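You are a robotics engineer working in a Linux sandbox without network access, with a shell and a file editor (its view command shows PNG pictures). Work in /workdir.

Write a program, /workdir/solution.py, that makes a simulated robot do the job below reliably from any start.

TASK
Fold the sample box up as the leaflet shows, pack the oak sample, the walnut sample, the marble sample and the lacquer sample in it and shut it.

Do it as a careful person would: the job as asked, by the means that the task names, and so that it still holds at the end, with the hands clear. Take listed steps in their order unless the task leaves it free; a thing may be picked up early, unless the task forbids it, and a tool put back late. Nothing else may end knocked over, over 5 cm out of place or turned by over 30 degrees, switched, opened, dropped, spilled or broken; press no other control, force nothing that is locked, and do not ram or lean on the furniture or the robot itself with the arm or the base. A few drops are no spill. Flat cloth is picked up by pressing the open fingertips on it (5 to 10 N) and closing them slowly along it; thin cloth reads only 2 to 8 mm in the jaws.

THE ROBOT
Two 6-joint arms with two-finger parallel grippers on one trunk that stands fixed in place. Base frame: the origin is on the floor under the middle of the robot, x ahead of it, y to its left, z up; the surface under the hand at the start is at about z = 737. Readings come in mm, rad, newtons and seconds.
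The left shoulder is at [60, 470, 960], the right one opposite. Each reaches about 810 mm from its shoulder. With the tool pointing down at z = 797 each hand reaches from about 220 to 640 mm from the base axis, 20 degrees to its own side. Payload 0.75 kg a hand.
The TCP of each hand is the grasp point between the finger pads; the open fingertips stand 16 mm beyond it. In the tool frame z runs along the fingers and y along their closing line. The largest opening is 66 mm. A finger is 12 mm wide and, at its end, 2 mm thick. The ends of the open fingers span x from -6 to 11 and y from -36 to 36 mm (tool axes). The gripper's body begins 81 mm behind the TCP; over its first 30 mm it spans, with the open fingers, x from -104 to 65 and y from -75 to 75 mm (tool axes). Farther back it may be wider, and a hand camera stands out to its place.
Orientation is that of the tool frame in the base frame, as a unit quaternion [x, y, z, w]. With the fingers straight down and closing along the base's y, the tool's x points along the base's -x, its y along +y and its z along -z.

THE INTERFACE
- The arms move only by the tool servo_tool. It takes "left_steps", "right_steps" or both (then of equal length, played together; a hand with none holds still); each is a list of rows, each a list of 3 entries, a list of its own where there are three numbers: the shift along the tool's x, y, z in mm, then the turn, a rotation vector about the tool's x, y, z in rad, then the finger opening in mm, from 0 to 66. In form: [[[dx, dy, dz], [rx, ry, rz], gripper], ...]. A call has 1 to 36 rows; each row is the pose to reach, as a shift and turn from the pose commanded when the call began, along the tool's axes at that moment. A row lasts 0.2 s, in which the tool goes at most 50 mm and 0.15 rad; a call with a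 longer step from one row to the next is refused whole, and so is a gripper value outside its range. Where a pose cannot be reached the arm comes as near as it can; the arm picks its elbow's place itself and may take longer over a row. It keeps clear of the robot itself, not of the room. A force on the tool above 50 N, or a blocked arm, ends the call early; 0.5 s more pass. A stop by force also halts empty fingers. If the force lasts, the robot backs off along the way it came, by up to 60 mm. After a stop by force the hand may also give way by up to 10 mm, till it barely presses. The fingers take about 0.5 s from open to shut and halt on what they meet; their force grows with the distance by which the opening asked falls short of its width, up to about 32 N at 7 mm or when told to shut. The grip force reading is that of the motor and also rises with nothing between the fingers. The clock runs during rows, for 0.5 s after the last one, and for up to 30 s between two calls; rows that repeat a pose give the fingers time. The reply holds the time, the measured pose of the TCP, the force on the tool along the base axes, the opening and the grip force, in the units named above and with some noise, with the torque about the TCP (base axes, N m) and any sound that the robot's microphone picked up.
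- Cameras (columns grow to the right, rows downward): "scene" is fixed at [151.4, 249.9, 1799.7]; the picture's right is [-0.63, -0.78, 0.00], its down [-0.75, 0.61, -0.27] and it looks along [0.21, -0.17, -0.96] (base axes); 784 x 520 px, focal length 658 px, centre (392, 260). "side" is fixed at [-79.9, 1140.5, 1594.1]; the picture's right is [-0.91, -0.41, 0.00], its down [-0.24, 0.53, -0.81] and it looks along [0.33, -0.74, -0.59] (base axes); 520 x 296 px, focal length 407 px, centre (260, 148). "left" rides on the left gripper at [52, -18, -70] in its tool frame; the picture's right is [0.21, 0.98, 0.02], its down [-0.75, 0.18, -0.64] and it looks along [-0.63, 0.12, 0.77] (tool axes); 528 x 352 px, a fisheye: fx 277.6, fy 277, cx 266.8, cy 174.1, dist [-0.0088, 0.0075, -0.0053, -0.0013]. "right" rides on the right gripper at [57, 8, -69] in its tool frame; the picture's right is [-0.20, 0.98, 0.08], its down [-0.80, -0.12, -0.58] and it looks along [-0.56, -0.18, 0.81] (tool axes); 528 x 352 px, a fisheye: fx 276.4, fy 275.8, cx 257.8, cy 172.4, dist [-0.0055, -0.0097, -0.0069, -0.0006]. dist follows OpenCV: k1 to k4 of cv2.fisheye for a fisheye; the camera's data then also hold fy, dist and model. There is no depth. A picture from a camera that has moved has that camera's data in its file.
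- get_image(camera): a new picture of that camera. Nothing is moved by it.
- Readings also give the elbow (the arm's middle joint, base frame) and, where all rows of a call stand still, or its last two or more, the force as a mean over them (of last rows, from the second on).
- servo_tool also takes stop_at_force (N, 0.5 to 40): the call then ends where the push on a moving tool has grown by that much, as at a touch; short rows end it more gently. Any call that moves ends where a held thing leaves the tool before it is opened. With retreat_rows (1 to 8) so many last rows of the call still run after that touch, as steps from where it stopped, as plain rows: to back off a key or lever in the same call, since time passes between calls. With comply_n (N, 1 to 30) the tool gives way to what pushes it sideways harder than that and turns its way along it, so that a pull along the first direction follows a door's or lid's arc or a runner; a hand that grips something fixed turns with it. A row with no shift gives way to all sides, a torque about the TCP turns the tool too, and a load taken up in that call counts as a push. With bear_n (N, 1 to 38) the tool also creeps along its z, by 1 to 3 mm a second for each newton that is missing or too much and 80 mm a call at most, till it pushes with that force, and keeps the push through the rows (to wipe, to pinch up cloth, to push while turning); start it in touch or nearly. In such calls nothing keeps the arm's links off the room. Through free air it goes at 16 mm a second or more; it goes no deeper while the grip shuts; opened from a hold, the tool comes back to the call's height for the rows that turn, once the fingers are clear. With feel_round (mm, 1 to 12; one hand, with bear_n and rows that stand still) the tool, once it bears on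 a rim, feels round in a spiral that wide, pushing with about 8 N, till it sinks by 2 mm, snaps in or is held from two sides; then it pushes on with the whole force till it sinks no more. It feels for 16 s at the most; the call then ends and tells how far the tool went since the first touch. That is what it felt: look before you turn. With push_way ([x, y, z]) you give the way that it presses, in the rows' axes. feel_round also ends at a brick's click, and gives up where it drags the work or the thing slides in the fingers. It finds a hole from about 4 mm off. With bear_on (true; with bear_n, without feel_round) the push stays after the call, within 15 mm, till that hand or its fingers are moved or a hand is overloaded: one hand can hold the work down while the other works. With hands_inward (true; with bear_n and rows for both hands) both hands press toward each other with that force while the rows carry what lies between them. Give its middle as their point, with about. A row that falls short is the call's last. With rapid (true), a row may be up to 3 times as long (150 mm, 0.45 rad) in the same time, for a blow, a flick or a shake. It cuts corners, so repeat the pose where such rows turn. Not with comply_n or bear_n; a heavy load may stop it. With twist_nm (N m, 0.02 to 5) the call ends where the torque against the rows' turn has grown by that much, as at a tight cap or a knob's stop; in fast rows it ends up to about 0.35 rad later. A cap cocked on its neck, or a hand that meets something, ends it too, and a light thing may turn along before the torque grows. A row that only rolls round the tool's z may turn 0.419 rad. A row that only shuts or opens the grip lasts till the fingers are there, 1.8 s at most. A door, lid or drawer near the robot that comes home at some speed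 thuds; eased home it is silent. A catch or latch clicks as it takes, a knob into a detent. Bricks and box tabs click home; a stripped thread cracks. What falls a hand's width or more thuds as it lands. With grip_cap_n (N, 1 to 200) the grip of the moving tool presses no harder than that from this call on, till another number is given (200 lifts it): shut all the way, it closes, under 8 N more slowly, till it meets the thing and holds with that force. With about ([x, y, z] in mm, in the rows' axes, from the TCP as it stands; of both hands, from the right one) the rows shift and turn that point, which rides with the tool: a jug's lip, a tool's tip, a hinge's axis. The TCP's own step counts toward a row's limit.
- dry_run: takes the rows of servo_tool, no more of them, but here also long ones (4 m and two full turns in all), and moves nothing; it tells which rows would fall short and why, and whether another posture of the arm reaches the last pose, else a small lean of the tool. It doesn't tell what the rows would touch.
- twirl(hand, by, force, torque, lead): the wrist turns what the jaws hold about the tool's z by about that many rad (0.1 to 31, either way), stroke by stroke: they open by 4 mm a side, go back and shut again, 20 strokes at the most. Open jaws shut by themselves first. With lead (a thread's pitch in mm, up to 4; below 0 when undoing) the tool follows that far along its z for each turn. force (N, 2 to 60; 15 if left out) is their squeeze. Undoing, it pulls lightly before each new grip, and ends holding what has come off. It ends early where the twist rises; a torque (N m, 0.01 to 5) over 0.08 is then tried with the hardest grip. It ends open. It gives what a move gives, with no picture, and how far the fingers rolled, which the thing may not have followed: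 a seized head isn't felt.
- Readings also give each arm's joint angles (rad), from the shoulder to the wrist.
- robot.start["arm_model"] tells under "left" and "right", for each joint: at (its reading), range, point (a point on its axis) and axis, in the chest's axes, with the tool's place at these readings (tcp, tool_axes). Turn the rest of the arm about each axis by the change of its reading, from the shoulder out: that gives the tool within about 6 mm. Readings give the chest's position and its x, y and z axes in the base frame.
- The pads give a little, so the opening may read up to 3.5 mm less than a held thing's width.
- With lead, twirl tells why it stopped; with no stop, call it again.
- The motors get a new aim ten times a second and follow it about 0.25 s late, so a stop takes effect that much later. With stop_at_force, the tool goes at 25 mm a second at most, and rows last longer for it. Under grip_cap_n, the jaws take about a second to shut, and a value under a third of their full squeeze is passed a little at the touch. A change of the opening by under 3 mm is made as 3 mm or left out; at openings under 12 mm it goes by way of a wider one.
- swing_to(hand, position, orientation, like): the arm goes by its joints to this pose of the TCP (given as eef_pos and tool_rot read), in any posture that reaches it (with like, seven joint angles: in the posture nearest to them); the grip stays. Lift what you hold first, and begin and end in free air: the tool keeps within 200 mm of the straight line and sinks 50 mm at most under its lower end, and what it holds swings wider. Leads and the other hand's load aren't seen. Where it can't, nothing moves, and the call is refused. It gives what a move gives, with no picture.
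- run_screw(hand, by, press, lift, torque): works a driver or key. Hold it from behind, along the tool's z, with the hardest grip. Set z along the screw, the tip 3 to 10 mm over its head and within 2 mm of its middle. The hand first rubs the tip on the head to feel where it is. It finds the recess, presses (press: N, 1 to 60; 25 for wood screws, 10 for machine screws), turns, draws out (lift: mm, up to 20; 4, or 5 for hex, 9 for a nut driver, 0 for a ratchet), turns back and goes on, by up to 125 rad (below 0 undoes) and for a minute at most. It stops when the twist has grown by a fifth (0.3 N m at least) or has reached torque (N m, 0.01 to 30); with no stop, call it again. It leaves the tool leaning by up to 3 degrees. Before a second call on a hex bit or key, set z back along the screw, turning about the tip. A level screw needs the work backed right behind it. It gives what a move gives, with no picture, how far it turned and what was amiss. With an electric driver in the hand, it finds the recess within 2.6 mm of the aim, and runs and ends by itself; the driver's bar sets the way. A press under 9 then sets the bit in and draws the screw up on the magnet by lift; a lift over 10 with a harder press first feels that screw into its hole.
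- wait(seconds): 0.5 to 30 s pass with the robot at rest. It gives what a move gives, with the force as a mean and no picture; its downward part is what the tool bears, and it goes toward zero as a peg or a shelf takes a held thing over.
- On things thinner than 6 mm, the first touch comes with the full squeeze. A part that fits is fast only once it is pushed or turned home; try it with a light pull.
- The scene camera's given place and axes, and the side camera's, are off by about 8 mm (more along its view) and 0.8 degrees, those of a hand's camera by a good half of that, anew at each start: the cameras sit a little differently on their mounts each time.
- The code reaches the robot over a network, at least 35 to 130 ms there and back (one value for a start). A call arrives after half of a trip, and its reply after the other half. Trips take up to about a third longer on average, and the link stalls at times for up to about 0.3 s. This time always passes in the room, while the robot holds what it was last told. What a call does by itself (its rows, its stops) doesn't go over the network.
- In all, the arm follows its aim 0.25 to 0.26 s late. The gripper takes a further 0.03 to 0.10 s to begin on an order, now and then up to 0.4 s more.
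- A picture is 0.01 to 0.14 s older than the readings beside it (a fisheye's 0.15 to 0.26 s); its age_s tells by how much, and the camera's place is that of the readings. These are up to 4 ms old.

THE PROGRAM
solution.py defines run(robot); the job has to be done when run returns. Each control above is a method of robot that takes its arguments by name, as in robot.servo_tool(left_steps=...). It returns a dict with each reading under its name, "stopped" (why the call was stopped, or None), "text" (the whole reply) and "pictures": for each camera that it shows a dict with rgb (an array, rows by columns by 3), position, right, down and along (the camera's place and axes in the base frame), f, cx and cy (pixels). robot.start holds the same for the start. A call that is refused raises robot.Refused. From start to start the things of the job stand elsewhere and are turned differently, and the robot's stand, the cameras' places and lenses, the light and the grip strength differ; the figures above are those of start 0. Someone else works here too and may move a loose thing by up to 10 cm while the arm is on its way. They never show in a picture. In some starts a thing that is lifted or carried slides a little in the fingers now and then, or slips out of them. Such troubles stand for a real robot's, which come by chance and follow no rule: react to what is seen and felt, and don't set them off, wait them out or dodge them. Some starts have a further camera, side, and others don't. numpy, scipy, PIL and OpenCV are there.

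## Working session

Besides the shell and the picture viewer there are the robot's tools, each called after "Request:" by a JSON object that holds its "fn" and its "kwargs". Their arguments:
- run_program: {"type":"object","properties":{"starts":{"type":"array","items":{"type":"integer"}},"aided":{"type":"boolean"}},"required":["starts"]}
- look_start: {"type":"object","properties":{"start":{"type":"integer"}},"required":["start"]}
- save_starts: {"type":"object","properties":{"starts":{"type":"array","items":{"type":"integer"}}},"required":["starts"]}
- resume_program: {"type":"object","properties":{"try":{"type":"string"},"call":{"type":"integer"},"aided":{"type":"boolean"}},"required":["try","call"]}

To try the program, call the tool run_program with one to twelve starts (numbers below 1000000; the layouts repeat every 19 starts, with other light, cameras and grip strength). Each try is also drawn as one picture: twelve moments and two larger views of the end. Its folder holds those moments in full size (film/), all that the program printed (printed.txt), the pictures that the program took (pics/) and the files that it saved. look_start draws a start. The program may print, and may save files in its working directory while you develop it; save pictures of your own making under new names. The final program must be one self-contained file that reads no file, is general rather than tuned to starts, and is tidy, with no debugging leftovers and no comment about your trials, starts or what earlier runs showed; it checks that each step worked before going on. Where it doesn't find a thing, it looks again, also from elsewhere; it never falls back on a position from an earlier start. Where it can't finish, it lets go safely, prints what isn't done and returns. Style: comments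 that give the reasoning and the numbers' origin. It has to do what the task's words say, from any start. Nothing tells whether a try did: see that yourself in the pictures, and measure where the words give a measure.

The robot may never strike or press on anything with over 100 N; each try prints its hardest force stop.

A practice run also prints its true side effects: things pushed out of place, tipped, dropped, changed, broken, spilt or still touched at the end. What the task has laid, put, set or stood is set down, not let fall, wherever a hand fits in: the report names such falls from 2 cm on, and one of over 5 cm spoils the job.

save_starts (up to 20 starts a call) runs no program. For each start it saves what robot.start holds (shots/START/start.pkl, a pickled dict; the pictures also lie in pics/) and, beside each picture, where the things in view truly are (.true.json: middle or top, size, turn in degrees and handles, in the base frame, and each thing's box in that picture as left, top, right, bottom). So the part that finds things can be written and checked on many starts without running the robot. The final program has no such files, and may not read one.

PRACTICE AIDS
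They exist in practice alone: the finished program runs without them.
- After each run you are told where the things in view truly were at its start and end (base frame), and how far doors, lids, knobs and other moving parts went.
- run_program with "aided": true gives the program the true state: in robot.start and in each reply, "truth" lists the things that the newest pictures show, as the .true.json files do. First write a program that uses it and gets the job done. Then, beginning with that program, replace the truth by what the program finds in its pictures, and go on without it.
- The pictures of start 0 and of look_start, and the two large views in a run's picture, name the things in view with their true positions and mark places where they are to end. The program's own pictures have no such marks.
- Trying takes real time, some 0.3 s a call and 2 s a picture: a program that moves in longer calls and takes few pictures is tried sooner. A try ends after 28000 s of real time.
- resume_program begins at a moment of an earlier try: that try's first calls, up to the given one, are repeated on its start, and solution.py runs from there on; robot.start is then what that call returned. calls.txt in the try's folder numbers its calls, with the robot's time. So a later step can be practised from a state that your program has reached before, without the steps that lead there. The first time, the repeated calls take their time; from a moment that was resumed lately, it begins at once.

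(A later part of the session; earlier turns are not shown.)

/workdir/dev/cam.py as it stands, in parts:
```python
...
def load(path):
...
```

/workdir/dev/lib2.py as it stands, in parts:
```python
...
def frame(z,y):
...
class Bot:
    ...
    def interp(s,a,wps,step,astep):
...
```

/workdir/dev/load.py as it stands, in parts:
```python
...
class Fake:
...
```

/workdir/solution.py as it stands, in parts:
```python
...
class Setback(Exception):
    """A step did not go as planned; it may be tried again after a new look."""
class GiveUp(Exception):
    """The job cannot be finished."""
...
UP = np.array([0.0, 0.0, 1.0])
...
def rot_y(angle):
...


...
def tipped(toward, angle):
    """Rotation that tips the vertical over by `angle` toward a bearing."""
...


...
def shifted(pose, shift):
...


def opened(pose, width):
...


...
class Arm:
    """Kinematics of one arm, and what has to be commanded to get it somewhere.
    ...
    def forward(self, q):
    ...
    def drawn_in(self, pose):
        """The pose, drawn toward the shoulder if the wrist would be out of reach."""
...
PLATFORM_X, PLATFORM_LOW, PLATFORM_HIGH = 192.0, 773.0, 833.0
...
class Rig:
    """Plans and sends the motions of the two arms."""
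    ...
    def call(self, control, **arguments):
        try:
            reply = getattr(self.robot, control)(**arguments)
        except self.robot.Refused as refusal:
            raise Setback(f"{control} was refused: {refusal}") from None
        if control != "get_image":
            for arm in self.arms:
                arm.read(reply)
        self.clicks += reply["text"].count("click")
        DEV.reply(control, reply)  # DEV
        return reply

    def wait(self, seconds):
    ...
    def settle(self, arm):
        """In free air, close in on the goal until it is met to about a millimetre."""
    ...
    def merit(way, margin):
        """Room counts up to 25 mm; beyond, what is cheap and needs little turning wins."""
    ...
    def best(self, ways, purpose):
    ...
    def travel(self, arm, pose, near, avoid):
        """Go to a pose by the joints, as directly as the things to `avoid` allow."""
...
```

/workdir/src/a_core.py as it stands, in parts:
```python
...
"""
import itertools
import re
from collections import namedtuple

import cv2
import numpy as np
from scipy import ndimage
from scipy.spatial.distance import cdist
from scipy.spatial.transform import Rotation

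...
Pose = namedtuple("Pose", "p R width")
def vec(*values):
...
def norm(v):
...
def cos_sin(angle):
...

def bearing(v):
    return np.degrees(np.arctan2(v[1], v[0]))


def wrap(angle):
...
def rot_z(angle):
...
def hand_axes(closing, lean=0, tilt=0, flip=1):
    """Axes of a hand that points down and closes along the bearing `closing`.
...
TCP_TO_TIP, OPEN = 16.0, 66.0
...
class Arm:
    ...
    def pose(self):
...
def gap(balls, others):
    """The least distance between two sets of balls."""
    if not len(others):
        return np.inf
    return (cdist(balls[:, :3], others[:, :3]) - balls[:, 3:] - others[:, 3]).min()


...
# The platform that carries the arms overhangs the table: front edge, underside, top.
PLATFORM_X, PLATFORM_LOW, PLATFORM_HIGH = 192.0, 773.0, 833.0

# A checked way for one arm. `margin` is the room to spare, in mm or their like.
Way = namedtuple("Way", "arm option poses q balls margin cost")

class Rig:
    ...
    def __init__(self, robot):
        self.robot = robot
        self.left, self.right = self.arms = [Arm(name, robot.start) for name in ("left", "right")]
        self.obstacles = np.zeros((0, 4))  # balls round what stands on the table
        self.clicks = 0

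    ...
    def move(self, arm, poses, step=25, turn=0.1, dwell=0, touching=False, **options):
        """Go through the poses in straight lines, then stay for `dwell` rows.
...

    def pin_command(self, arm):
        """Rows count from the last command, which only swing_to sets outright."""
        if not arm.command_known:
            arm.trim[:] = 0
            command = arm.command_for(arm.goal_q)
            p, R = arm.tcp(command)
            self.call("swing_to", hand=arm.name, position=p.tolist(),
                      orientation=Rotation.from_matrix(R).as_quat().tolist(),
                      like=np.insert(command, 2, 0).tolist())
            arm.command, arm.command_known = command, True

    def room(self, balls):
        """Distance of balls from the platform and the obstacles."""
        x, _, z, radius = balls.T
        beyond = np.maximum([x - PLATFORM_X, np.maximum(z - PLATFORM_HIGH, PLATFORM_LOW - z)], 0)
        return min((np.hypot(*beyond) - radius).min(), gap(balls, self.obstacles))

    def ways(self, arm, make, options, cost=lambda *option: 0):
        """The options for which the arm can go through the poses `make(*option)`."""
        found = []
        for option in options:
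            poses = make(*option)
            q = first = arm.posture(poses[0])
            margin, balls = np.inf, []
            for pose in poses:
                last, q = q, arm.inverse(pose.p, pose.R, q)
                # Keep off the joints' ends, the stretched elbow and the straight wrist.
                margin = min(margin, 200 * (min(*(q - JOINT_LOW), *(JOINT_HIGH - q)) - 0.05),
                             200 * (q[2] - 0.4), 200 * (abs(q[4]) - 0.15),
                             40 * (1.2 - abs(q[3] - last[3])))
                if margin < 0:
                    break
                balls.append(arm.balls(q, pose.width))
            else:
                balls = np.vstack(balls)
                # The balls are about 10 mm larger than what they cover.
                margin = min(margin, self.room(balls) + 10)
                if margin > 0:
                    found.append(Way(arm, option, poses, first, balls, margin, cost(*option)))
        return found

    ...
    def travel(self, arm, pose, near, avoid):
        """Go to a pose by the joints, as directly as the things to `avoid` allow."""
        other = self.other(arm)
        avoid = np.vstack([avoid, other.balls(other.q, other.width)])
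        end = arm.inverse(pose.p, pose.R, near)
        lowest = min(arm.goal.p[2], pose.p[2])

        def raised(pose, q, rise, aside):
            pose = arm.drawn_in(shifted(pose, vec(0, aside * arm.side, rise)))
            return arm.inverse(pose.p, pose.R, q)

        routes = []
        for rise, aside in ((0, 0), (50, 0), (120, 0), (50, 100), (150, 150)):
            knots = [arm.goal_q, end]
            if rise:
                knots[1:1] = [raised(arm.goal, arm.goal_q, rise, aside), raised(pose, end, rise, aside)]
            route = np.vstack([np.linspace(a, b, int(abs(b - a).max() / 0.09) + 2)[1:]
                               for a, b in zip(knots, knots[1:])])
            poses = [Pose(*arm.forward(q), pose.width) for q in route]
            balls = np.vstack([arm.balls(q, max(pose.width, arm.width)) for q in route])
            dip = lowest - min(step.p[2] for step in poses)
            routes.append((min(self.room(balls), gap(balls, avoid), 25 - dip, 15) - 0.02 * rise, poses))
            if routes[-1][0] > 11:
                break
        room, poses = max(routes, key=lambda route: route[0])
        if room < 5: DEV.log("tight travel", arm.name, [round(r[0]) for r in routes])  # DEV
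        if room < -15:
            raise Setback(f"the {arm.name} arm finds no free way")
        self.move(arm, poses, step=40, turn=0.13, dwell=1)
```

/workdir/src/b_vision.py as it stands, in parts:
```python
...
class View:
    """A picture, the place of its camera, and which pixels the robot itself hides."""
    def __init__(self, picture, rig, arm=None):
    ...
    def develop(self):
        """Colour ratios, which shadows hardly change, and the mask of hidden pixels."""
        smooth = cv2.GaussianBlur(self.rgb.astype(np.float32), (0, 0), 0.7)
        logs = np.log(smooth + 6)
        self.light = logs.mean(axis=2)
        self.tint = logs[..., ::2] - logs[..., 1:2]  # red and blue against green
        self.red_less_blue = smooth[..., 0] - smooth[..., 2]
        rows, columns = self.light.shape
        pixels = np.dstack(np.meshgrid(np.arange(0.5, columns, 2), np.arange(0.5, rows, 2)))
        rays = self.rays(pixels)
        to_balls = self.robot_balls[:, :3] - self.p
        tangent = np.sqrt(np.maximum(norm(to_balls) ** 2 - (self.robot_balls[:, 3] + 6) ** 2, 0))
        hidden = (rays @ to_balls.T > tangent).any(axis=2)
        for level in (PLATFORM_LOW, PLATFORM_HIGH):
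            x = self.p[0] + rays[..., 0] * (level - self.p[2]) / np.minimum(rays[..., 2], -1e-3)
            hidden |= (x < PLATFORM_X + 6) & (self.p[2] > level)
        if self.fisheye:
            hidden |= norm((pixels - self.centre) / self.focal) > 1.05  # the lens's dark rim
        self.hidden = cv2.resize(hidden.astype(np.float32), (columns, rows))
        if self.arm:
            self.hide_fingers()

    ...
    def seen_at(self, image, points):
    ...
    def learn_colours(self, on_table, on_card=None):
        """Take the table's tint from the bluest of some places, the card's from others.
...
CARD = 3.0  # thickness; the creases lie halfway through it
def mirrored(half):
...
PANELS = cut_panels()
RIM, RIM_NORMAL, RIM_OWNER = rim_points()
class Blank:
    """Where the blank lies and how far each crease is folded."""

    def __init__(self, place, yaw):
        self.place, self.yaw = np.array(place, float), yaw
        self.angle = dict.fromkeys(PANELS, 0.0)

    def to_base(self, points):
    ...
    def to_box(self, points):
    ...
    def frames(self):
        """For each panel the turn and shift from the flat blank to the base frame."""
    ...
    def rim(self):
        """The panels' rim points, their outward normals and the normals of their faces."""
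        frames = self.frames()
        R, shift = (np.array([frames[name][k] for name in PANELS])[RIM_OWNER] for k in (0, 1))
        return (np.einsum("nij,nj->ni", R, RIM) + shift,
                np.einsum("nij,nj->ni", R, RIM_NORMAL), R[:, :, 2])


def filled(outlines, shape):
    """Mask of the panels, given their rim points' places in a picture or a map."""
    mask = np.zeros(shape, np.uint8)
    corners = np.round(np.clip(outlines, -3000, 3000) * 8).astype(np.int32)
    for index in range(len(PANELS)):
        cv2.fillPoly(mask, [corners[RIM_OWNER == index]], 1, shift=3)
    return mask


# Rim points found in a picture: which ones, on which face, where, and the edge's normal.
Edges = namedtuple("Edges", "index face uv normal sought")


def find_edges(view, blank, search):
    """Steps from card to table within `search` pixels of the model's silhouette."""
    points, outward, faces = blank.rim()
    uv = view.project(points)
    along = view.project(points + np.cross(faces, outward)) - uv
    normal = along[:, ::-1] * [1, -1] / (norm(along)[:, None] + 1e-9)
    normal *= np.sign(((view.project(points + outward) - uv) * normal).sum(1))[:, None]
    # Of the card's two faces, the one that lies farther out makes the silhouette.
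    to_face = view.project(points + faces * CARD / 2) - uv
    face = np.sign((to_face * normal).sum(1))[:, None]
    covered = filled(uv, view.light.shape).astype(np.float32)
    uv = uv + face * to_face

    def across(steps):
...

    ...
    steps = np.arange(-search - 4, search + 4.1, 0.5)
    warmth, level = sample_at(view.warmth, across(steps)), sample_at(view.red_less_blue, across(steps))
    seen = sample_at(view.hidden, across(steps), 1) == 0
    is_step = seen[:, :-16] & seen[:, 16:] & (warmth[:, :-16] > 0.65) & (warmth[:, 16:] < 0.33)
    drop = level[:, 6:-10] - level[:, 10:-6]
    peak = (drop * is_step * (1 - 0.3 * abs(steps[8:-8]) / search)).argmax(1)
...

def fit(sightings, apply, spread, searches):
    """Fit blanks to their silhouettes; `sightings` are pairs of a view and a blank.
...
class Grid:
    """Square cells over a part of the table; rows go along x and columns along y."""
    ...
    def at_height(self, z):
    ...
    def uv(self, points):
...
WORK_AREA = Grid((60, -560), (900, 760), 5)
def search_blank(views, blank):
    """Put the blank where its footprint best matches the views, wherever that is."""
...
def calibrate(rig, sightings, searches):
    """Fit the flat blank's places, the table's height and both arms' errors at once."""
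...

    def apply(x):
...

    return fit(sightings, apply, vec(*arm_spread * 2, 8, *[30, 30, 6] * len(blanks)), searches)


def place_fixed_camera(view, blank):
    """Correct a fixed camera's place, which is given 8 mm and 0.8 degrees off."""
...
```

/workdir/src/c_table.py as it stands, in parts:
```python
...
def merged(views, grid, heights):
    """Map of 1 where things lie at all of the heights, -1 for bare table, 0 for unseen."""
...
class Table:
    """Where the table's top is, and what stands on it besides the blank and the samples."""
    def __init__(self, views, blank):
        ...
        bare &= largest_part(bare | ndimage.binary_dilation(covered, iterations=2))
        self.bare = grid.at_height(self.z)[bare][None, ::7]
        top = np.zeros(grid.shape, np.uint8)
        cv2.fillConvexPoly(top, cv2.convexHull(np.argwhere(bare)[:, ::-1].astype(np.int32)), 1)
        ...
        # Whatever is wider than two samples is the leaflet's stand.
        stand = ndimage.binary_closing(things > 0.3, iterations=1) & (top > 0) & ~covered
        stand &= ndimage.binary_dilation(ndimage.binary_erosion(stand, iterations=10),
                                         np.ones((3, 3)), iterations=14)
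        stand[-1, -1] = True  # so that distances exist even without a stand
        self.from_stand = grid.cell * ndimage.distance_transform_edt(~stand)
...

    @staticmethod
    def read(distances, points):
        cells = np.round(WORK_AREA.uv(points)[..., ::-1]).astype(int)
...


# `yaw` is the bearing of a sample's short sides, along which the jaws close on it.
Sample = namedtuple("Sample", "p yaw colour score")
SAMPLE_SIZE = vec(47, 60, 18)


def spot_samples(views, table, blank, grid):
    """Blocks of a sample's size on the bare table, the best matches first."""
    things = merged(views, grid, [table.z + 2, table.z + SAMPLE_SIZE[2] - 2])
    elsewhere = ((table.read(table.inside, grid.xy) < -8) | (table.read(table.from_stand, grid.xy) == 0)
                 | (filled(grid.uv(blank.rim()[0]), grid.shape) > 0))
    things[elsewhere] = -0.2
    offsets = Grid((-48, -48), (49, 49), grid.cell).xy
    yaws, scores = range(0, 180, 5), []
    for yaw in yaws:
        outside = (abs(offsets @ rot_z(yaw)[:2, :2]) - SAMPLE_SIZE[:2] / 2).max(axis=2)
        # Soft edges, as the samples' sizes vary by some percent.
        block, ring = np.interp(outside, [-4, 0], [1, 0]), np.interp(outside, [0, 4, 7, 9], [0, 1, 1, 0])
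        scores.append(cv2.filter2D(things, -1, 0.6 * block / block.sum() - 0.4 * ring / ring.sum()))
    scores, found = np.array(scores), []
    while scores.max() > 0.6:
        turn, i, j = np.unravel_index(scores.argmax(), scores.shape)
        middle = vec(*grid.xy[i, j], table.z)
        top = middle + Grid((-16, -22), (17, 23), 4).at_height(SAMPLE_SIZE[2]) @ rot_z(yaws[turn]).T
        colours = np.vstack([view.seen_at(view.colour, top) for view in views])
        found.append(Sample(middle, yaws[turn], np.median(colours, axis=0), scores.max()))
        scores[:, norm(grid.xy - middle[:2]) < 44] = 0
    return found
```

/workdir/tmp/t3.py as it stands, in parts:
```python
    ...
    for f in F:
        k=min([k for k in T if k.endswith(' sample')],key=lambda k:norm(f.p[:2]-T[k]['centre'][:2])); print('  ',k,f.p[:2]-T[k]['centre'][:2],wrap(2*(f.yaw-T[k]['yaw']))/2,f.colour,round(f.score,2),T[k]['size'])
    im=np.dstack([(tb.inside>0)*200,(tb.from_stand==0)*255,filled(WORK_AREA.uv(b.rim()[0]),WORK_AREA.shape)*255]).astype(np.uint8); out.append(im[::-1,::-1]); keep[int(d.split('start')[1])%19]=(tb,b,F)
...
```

View /workdir/tmp/s.png

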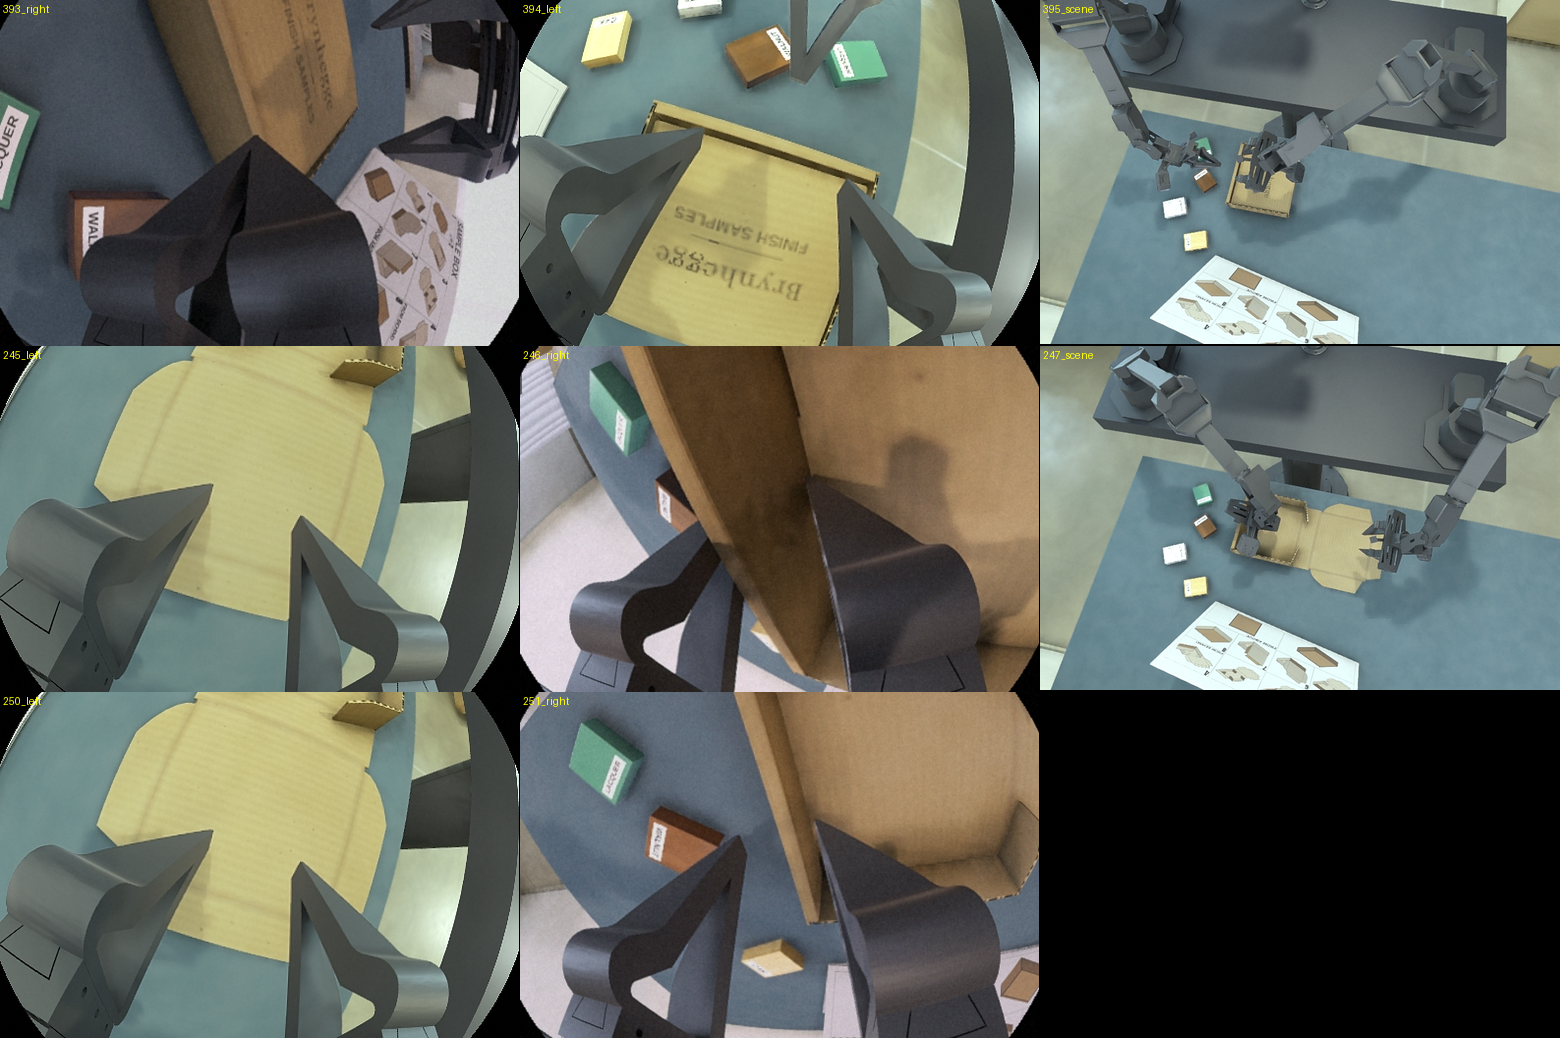

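```bash
cd /workdir
python3 - <<'E'
import re
p='/workdir/src/a_core.py'; s=open(p).read()
s=s.replace('''import itertools
import re
from collections import namedtuple
''','''import re
from collections import namedtuple
from itertools import product
''')
s=s.replace('''def bearing(v):''','''def level(angle):
    """The horizontal unit vector with that bearing."""
    return vec(*cos_sin(angle), 0)


def bearing(v):''')
s=s.replace('''    """The least distance between two sets of balls."""
    if not len(others):''','''    """The least distance between two sets of balls."""
    if not len(balls) or not len(others):''')
s=s.replace('''PLATFORM_X, PLATFORM_LOW, PLATFORM_HIGH = 192.0, 773.0, 833.0
''','''PLATFORM_X, PLATFORM_LOW, PLATFORM_HIGH = 192.0, 773.0, 833.0
TABLE_Z = 737.0  # as told, to within 10 mm; the calibration finds the true height
NO_BALLS = np.zeros((0, 4))
''')
s=s.replace("self.obstacles = np.zeros((0, 4))  # balls round what stands on the table","self.obstacles = NO_BALLS  # the leaflet's stand\n        self.table_z = TABLE_Z")
s=s.replace('''        """Distance of balls from the platform and the obstacles."""''','''        """Distance of balls from platform and obstacles, and but for fingers from the table."""''')
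s=s.replace('''        return min((np.hypot(*beyond) - radius).min(), gap(balls, self.obstacles))''','''        return min((np.hypot(*beyond) - radius).min(), gap(balls, self.obstacles),
                   (z - radius)[radius > 20].min() - self.table_z)''')
s=s.replace('''    def ways(self, arm, make, options, cost=lambda *option: 0):''','''    def ways(self, arm, make, options, cost=lambda *option: 0, avoid=NO_BALLS):''')
s=s.replace('''margin = min(margin, self.room(balls) + 10)''','''margin = min(margin, self.room(balls) + 10, gap(balls, avoid) + 3)''')
s=s.replace("# The balls are about 10 mm larger than what they cover.","# The balls are up to 10 mm larger than what they cover.")
s=s.replace('Way = namedtuple("Way", "arm option poses q balls margin cost")','Way = namedtuple("Way", "arm make option poses q balls margin cost")')
s=s.replace("Way(arm, option, poses,","Way(arm, make, option, poses,")
s=s.replace('''    def pin_command(self, arm):''','''    def insist(self, arm):
        """Against springy card the arm gives by about 2 mm a newton: push to make that up."""
        for _ in range(2):
            short = arm.goal.p - arm.pose.p
            if norm(short) > 1.5:
                arm.push = arm.push + np.clip(0.6 * short, -4, 4)
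                self.move(arm, [arm.goal])

    def pin_command(self, arm):''')
s=s.replace('''        other = self.other(arm)
        avoid = np.vstack([avoid,''','''        self.pin_command(arm)
        other = self.other(arm)
        avoid = np.vstack([avoid,''')
open(p,'w').write(s)

p='/workdir/src/b_vision.py'; s=open(p).read()
s=s.replace("for level in (PLATFORM_LOW, PLATFORM_HIGH):","for z in (PLATFORM_LOW, PLATFORM_HIGH):").replace("(level - self.p[2])","(z - self.p[2])").replace("(self.p[2] > level)","(self.p[2] > z)")
s=s.replace("warmth, level = sample_at","warmth, redness = sample_at").replace("drop = level[:, 6:-10] - level[:, 10:-6]","drop = redness[:, 6:-10] - redness[:, 10:-6]")
s=s.replace('''    def __init__(self, place, yaw):
        self.place, self.yaw = np.array(place, float), yaw
        self.angle = dict.fromkeys(PANELS, 0.0)
''','''    def __init__(self, place, yaw, angles=()):
        self.place, self.yaw = np.array(place, float), yaw
        self.angle = {**dict.fromkeys(PANELS, 0.0), **dict(angles)}

    def folded(self, angles):
        """A copy with some creases at other angles."""
        return Blank(self.place, self.yaw, {**self.angle, **angles})

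    def slid(self, goal, part):
        """A copy that has gone a part of the way to where another blank lies."""
        shift = (goal.place - self.place) * [1, 1, 0]
        return Blank(self.place + shift * part, self.yaw + wrap(goal.yaw - self.yaw) * part, self.angle)
''')
s=s.replace('''R[:, :, 2])


def filled''','''R[:, :, 2])

    def balls(self):
        """Small balls along the edges and across the faces of what stands off the table."""
        rim = self.rim()[0]
        lid = rim[RIM_OWNER == list(PANELS).index("lid")]
        points = np.vstack([rim[::2], (lid[::6] + lid.mean(axis=0)) / 2])
        points = points[points[:, 2] > self.place[2] + 10]
        return np.column_stack([points, np.full(len(points), CARD / 2)])

    def touch(self, point, closing, lean=0, tilt=0, flip=1, width=OPEN, finger=0):
        """The pose that puts a fingertip's lower corner at a point of the box frame.

        `finger` is 1 for the one on the side of the bearing `closing`, -1 for the
        other and 0 for the middle between them.
        """
        R = hand_axes(closing, lean, tilt, flip)
        corner = vec(-6 * np.sign(round(R[2, 0], 2)), finger * flip * width / 2, 0)
        return Pose(self.to_base(point - R @ corner), rot_z(self.yaw) @ R, width)

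    def pinch(self, panel, point, coming_from, lean, flip, width):
        """The pose of jaws round a panel; point and bearing are those in the flat blank."""
        R, shift = self.frames()[panel]
        return Pose(R @ vec(*point, CARD / 2) + shift, R @ hand_axes(coming_from, lean, -90, flip), width)


def filled''')
open(p,'w').write(s)

p='/workdir/src/c_table.py'; s=open(p).read()
s=s.replace("stand = ndimage.binary_closing(things > 0.3, iterations=1) & (top > 0) & ~covered","stand = ndimage.binary_closing(things > 0.3, iterations=1) & (top > 0) & ~covered")
s=s.replace("        stand[-1, -1] = True","        stand = ndimage.binary_fill_holes(stand)\n        stand[-1, -1] = True")
s=s[:s.index('# `yaw` is the bearing')]+'''# `yaw` is the bearing of a sample's short sides, along which the jaws close on it.
Sample = namedtuple("Sample", "p yaw size colour score")
SAMPLE_SIZE = vec(47, 60, 18)
# Red and blue against green, and lightness against the table, as logarithms; these
# are means over pictures in various light. The order is the one of the task.
SAMPLE_COLOURS = {"oak": vec(0.13, -0.32, 0.3), "walnut": vec(0.25, -0.26, -0.3),
                  "marble": vec(0, -0.03, 0.52), "lacquer": vec(-0.27, -0.16, 0.03)}


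def sample_points(sample, offsets):
    """Points given along a sample's short side, its long side and up from its foot."""
    return sample.p + np.asarray(offsets, float) @ rot_z(sample.yaw).T


def sample_balls(samples):
    middles = [sample_points(sample, list(product((-13, 13), (-20, 0, 20), [5]))) for sample in samples]
    return np.vstack([NO_BALLS] + [np.column_stack([points, np.full(6, 16)]) for points in middles])


def spot_blocks(views, things, grid, z):
    """Blocks of a sample's size in a map of things, the best matches first."""
    offsets = Grid((-48, -48), (49, 49), grid.cell).xy
    shapes, scores = list(product((0.94, 1, 1.06, 1.12), range(0, 180, 4))), []
    for scale, yaw in shapes:
        outside = (abs(offsets @ rot_z(yaw)[:2, :2]) - SAMPLE_SIZE[:2] * scale / 2).max(axis=2)
        block, ring = np.interp(outside, [-2, 1], [1, 0]), np.interp(outside, [0, 2, 6, 8], [0, 1, 1, 0])
        scores.append(cv2.filter2D(things, -1, 0.65 * block / block.sum() - 0.35 * ring / ring.sum()))
    score, shape, found = np.max(scores, axis=0), np.argmax(scores, axis=0), []
    while score.max() > 0.55:
        cell = np.unravel_index(score.argmax(), score.shape)
        scale, yaw = shapes[shape[cell]]
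        sample = Sample(vec(*grid.xy[cell], z), yaw, SAMPLE_SIZE * scale, None, score.max())
        top = sample_points(sample, Grid((-16, -22), (17, 23), 4).at_height(SAMPLE_SIZE[2]))
        colours = np.vstack([view.seen_at(view.colour, top) for view in views])
        found.append(sample._replace(colour=np.median(colours, axis=0)))
        score[norm(grid.xy - sample.p[:2]) < 44] = 0
    return found


def spot_samples(views, table, blank, grid):
    """The samples that lie on the bare table."""
    things = merged(views, grid, [table.z + 2, table.z + SAMPLE_SIZE[2] - 2])
    elsewhere = ((table.read(table.inside, grid.xy) < -8) | (table.read(table.from_stand, grid.xy) == 0)
                 | (filled(grid.uv(blank.rim()[0]), grid.shape) > 0))
    things[elsewhere] = -0.2
    return spot_blocks(views, things, grid, table.z)


def name_samples(found, names):
    """Give each name to the block whose colour fits it, all names taken together."""
    unlike = vec(*[[norm((sample.colour - SAMPLE_COLOURS[name]) * [1, 1, 0.5]) + 0.5 * (1 - sample.score)
                    for sample in found] for name in names]).reshape(len(names), len(found))
    return {names[i]: found[j] for i, j in zip(*linear_sum_assignment(unlike)) if unlike[i, j] < 0.45}
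'''
open(p,'w').write(s)
p='/workdir/src/a_core.py'; s=open(p).read()
s=s.replace("from scipy import ndimage\n","from scipy import ndimage\nfrom scipy.optimize import linear_sum_assignment\n"); open(p,'w').write(s)
E
sed -i "s/round(f.score,2),T\[k\]\['size'\])/round(f.score,2),f.size[:2],T[k]['size'],[n for n,g in name_samples(F,list(SAMPLE_COLOURS)).items() if g is f])/" tmp/t3.py; python3 tmp/t3.py
```

```text
runs/051_start1 True
974 1.1 0.7
   walnut sample [0. 5.] 1.0 [ 0.17 -0.33 -0.45] 0.92 [52.64 67.2 ] [52.0, 67.0, 17.0] ['walnut']
   marble sample [1. 4.] 0.0 [ 0.01 -0.07  0.38] 0.9 [52.64 67.2 ] [52.0, 67.0, 17.0] ['marble']
   oak sample [1. 4.] -1.0 [ 0.13 -0.44  0.13] 0.77 [52.64 67.2 ] [52.0, 67.0, 17.0] ['oak']
   lacquer sample [4. 0.] 3.0 [-0.36 -0.19 -0.27] 0.77 [52.64 67.2 ] [52.0, 67.0, 17.0] ['lacquer']
runs/051_start10 True
692 1.1 0.7
   lacquer sample [-2. -1.] 1.0 [-0.25 -0.19  0.13] 0.93 [49.82 63.6 ] [48.0, 61.0, 17.0] ['lacquer']
   walnut sample [-2.  0.] -1.0 [ 0.26 -0.07 -0.05] 0.93 [49.82 63.6 ] [48.0, 61.0, 17.0] ['walnut']
   marble sample [-3. -1.] 0.0 [0.02 0.01 0.52] 0.92 [49.82 63.6 ] [48.0, 61.0, 17.0] ['marble']
   oak sample [-1.  1.] 1.0 [ 0.18 -0.21  0.38] 0.88 [52.64 67.2 ] [48.0, 61.0, 17.0] ['oak']
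runs/051_start12 True
302 1.0 0.6
   walnut sample [ 0. -5.] -2.0 [ 0.22 -0.27 -0.21] 0.91 [49.82 63.6 ] [46.0, 59.0, 18.0] ['walnut']
   lacquer sample [ 3. -7.] 1.0 [-0.26 -0.11  0.1 ] 0.9 [49.82 63.6 ] [46.0, 59.0, 18.0] ['lacquer']
   oak sample [ 2. -6.] -1.0 [ 0.09 -0.3   0.37] 0.86 [49.82 63.6 ] [46.0, 59.0, 18.0] ['oak']
   marble sample [ 1. -8.] -1.0 [-0.02 -0.04  0.65] 0.75 [47. 60.] [46.0, 59.0, 18.0] ['marble']
runs/051_start16 True
585 1.0 0.7
   marble sample [-1. -3.] 0.0 [-0.03 -0.07  0.61] 0.94 [47. 60.] [45.0, 58.0, 17.0] ['marble']
   lacquer sample [-4. -4.] -1.0 [-0.33 -0.13  0.12] 0.93 [47. 60.] [45.0, 58.0, 17.0] ['lacquer']
   oak sample [ 0. -3.] -2.0 [ 0.09 -0.38  0.34] 0.92 [49.82 63.6 ] [45.0, 58.0, 17.0] ['oak']
   walnut sample [-3. -1.] 0.0 [ 0.21 -0.39 -0.29] 0.92 [49.82 63.6 ] [45.0, 58.0, 17.0] ['walnut']
runs/051_start33 True
853 1.1 0.7
   lacquer sample [ 3. -3.] 1.0 [-0.28 -0.21 -0.03] 0.93 [52.64 67.2 ] [50.0, 65.0, 19.0] ['lacquer']
   marble sample [ 1. -1.] -1.0 [ 0.03 -0.05  0.5 ] 0.93 [52.64 67.2 ] [50.0, 65.0, 19.0] ['marble']
   oak sample [ 1. -2.] -1.0 [ 0.17 -0.25  0.29] 0.91 [52.64 67.2 ] [50.0, 65.0, 19.0] ['oak']
   walnut sample [ 0. -1.] 0.0 [ 0.34 -0.17 -0.33] 0.9 [52.64 67.2 ] [50.0, 65.0, 19.0] ['walnut']
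runs/051_start5 True
615 1.1 0.7
   walnut sample [-1.  1.] 1.0 [ 0.26 -0.24 -0.49] 0.94 [47. 60.] [45.0, 58.0, 17.0] ['walnut']
   marble sample [-1.  0.] 1.0 [ 0.01 -0.    0.47] 0.92 [47. 60.] [45.0, 58.0, 17.0] ['marble']
   lacquer sample [-4.  2.] 0.0 [-0.31 -0.16 -0.1 ] 0.91 [47. 60.] [45.0, 58.0, 17.0] ['lacquer']
   oak sample [-3.  0.] 0.0 [ 0.16 -0.36  0.22] 0.91 [49.82 63.6 ] [45.0, 58.0, 17.0] ['oak']
```

```bash
cd /workdir && cat > src/d_bench.py <<'E'


# ---------------------------------------------------------------- looking and reaching

FLIPS = (1, -1)
CAMERA_ON_HAND = vec(52, 0, -84)  # from the fingertips, near enough for aiming it


def view_pose(arm, eye, target, roll):
    """Pose of a hand whose camera is at `eye` and sees `target` beyond the fingertips."""
    line = eye - target
    R = (tipped(bearing(line), np.degrees(np.arccos(line[2] / norm(line))))
         @ hand_axes(bearing(arm.shoulder - target) - 90 + roll) @ rot_y(20))
    return Pose(eye - R @ CAMERA_ON_HAND, R, OPEN)


class Bench:
    """What is known of the things on the table, and the moves that all steps share."""

    def __init__(self, robot):
        self.rig = Rig(robot)
        self.blank = Blank((0, 0, TABLE_Z), 0)
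        self.table = None
        self.samples, self.packed = {}, {}
        self.sightings = []  # views of the flat blank, for the calibration
        self.scene_camera = None  # its corrected place and axes
        self.unsure = []  # creases that were worked on since the last look
        self.holder = None  # the arm that holds the box down

    def things(self):
        return np.vstack([self.blank.balls(), sample_balls(self.samples.values())])

    def picture(self, arm=None):
        camera = arm.name if arm else "scene"
        view = View(self.rig.call("get_image", camera=camera)["pictures"][camera], self.rig, arm)
        if not arm and self.scene_camera:
            view.p, view.R = self.scene_camera
            view.develop()
        rim, outward, _ = self.blank.rim()
        view.learn_colours(self.table.bare(self.blank) if self.table else WORK_AREA.at_height(TABLE_Z),
                           (rim - 10 * outward)[None])
        return view

    def view_from(self, arm, eye, target, roll=0):
        """A picture from as near to `eye` as the arm gets."""
        def make(nearer, higher, turn):
            place = eye + level(bearing(arm.shoulder - eye)) * nearer + UP * higher
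            return [view_pose(arm, place, target, roll + turn)]

        way = self.rig.best(self.rig.ways(
            arm, make, product((0, 40, 80, 130, 190, 260, 340), (0, 60, 120), (0, 40, -40, 80, -80)),
            lambda nearer, higher, turn: 0.1 * (nearer + higher) + 0.05 * abs(turn), self.things()), "look")
        self.rig.travel(arm, way.poses[0], way.q, self.things())
        return self.picture(arm)

    def survey(self, stations):
        """Picture the flat blank with both hands, and calibrate the arms on it."""
        blank, views = self.blank.folded({}), []
        for arm in self.rig.arms:
            self.rest(self.rig.other(arm))
            for y, height, roll in stations:
                views.append(self.view_from(arm, blank.to_base((0, y, height)), blank.to_base((0, y, 0)), roll))
        self.rest(arm)
        search_blank(views, blank)
        sightings = [(view, blank) for view in views]
        matched, sought, _ = calibrate(self.rig, self.sightings + sightings, (40, 30, 20, 10, 5, 3, 3))
        DEV.log("survey", matched, sought, DEV.off(blank))  # DEV
        if matched < max(500, 0.7 * sought):
            raise Setback("the flat blank was not recognised")
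        self.sightings += sightings
        self.blank.place, self.blank.yaw, self.rig.table_z = blank.place.copy(), blank.yaw, blank.place[2]
        for view in views:
            view.develop()
        return views

    def expect(self, angles):
        """Note where creases should come to rest; the next look measures them."""
        self.blank.angle.update(angles)
        self.unsure += [panel for panel in angles if panel not in self.unsure]

    def look(self, arm, y, z=20):
        """Measure the box from two places over a point on its middle line."""
        eyes = [self.blank.to_base((x, y + 40 * arm.side, z + 240)) for x in (-90, 90)]
        eyes.sort(key=lambda eye: norm(eye - arm.goal.p))
        views = [self.view_from(arm, eye, self.blank.to_base((0, y, z))) for eye in eyes]
        self.measure(views)

    def measure(self, views):
        DEV.before(self, views)  # DEV
        found = track(views, self.blank, self.unsure)
        DEV.after(self, found)  # DEV
        if not found:
            raise Setback("the box does not lie as expected")
        self.unsure = []

    def rest(self, arm):
        """Take a hand out of the other's way and out of the scene camera's sight."""
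        if arm is self.holder:
            self.release()

        def make(y, z):
            return [Pose(vec(290, y * arm.side, z), hand_axes(90), OPEN)]

        way = self.rig.best(self.rig.ways(arm, make, product((380, 480), (960, 1040)),
                                          lambda y, z: 0.02 * (y + z), self.things()), "rest")
        if norm(arm.goal.p - way.poses[0].p) > 20:
            self.rig.travel(arm, way.poses[0], way.q, self.things())

    def reach(self, way, offset):
        """Travel to a place `offset` from a way's first pose, then go straight to that."""
        arm, first = way.arm, way.poses[0]
        self.rig.travel(arm, arm.drawn_in(shifted(first, offset)), way.q, self.things())
        self.rig.move(arm, [first], step=15)
        self.rig.settle(arm)

    def leave(self, arm, offset):
        arm.push = np.zeros(3)
        self.rig.move(arm, [arm.drawn_in(shifted(arm.goal, offset))], step=12, touching=True)

    def release(self):
        if self.holder:
            arm, self.holder = self.holder, None
            self.leave(arm, UP * (self.blank.place[2] + 80 - arm.goal.p[2]))

    def alone(self, purpose, ways):
        """Choose among the ways of a one-handed step, with the other hand at rest."""
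        self.release()
        if ways:
            arm = max(ways, key=lambda way: self.rig.merit(way, way.margin)).arm
            self.rest(self.rig.other(arm))
            ways = [way for way in ways if way.arm is arm]
        return self.rig.best(ways, purpose)

    def holds(self, arm, spots):
        """Ways to press both fingertips on one of the spots (y, z), the first ones best."""
        def make(spot, closing, lean, flip, width):
            pose = self.blank.touch(vec(0, *spot), closing, lean * arm.side, 0, flip, width)
            return [shifted(pose, UP * 10), pose]

        return self.rig.ways(
            arm, make, product(spots, (0, 30 * arm.side), (0, 15, 28, 40, 50), FLIPS, (OPEN, 24)),
            lambda spot, closing, lean, flip, width: 3 * spots.index(spot) + 0.05 * lean - 0.1 * width,
            self.things()[norm(self.things()[:, :3] - self.blank.to_base((0, *WALL_TOP))) > 60]
            if WALL_TOP in spots else self.things())

    def held(self, purpose, ways, spots, look_at):
        """Choose a way and a hold that keep clear of each other, and hold the box down.

        Returns the way as it is after a look at the box in that hold.
        """
        rig = self.rig
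        holder = rig.other(rig.best(ways, purpose).arm)
        holds = self.holds(holder, spots)
        if not holds:
            raise Setback(f"no hand reaches to hold the box to {purpose}")

        def in_place(hold):
            return (self.holder is holder and norm(hold.poses[1].p - holder.goal.p) < 12
                    and abs(hold.q - holder.goal_q).max() < 0.12 and hold.poses[1].width == holder.goal.width)

        def room(way, hold):
            return min(way.margin, hold.margin + 10, gap(way.balls, hold.balls) + 10)

        way, hold = max(product(ways, holds), key=lambda pair: (
            rig.merit(pair[0], room(*pair)) - pair[1].cost + 10 * in_place(pair[1])))
        DEV.log("held", purpose, way.option, round(way.margin), hold.option, round(hold.margin), round(room(way, hold)), in_place(hold))  # DEV
        if room(way, hold) < -10:
            raise Setback(f"the hands are in each other's way to {purpose}")
        if not in_place(hold):
            self.rest(way.arm)
            self.release()
            self.reach(hold, UP * (70 - hold.option[0][1]))
            self.holder, holder.push = holder, -UP * HOLD_FORCE
            rig.move(holder, hold.poses[1:])
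            self.look(way.arm, *look_at)
        return way._replace(poses=way.make(*way.option))


HOLD_FORCE = 22  # the table's friction then takes some 10 N sideways
WALL_TOP = (-83, 51)  # y and z of the locked front wall's top
E
cat > src/e_fold.py <<'E'


# ---------------------------------------------------------------- folding

# A crease bends elastically by 14 degrees and yields beyond. Held for some seconds,
# it comes to rest at 0.6 of the farthest angle that it was bent to.
KEPT, SET_TIME = 0.6, 14


def check(bench, panel, low, high):
    if not low <= bench.blank.angle[panel] <= high:
        raise Setback(f"the {panel} stands at {bench.blank.angle[panel]:.0f} degrees")


def overbend(bench, panel, rest):
    """How far to bend a crease for it to rest at an angle; farther if it fell short before."""
    short = rest - bench.blank.angle[panel]
    return (rest + (min(short, 8) if short < 25 else 0)) / KEPT


def pry(bench, arm, panel, length, inset, places):
    """Raise a flat panel's edge, so that a finger gets under it.

    One fingertip presses on the card `inset` short of the crease and the other draws
    the edge toward it, `length` beyond; then the hand tips over with the edge.
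    """
    blank, rig = bench.blank, bench.rig
    _, outward, crease, _ = PANELS[panel]
    span = length + inset

    def make(along, lean, flip):
        def at(tilt, width, z=2, back=0):
            point = level(outward) * (crease - inset - back) + level(outward + 90) * along + UP * z
            return blank.touch(point, outward, lean, tilt, flip, width, -1)

        wide = min(span + 8, OPEN)
        return [at(-2, wide, 10), at(-2, wide), *[at(tilt, span - tilt / 8) for tilt in (-2, 10, 20, 30, 42)],
                at(30, OPEN, 8, 3), at(10, OPEN, 8, 5)]

    way = bench.alone(f"lift the {panel}", rig.ways(
        arm, make, product(places, (0, 10, -10, 20, -20, 30, -30), FLIPS),
        lambda along, lean, flip: 0.05 * abs(along) + 0.6 * abs(lean), sample_balls(bench.samples.values())))
    bench.reach(way._replace(poses=[shifted(way.poses[0], UP * 20)]), UP * 40)
    bench.measure([bench.picture(arm)])
    above, down, shut, *tipping, loose, clear = way.make(*way.option)
    rig.move(arm, [above], step=15)
    rig.settle(arm)
    bench.expect({panel: 28})
    arm.push = -UP * 16
    rig.move(arm, [down], dwell=1)
    # 10 N holds the edge by friction and does not crush it.
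    rig.move(arm, [opened(shut, 0)], dwell=6, grip_cap_n=10)
    DEV.state(bench, "shut", arm)  # DEV
    if arm.width > length - 12:
        rig.move(arm, [opened(pose, 0) for pose in tipping])
    DEV.state(bench, "tipped", arm)  # DEV
    if arm.width > length - 12:
        rig.wait(6)
        arm.push = np.zeros(3)
        rig.move(arm, [opened(shifted(arm.goal, UP * 2), OPEN), loose, clear], touching=True, grip_cap_n=200)
    bench.leave(arm, UP * 45)
    bench.look(arm, level(outward)[1] * crease)


def fold_side(bench, side):
    """Leaflet, step 2: a finger pushes a side wall up and over."""
    blank, rig, arm = bench.blank, bench.rig, bench.rig.left
    _, outward, crease, _ = PANELS[side]
    if blank.angle[side] < 14:
        pry(bench, arm, side, 48, 8, (0, 30, -30, 60, -60))
        check(bench, side, 14, 100)
    over = np.linspace(92, overbend(bench, side, 83), 5)

    def make(y, lean, flip):
        def at(angle, r, tilt, less=(0, 0)):
            out, z = r * cos_sin(angle) + CARD / 2 * cos_sin(angle - 90) + (crease, CARD / 2) - less
            return blank.touch(level(outward) * out + (0, y, z), outward, lean, tilt, flip, 60, 1)

        # Up to upright the edge rides on the pad, 11 mm above its tip; then the tip pushes.
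        return [at(7, 53, -8), *[at(angle, 48, -8, (4, 11)) for angle in (19, 35, 50, 65, 80)],
                *[at(angle, 37, 0) for angle in over]]

    if blank.angle[side] < 77:
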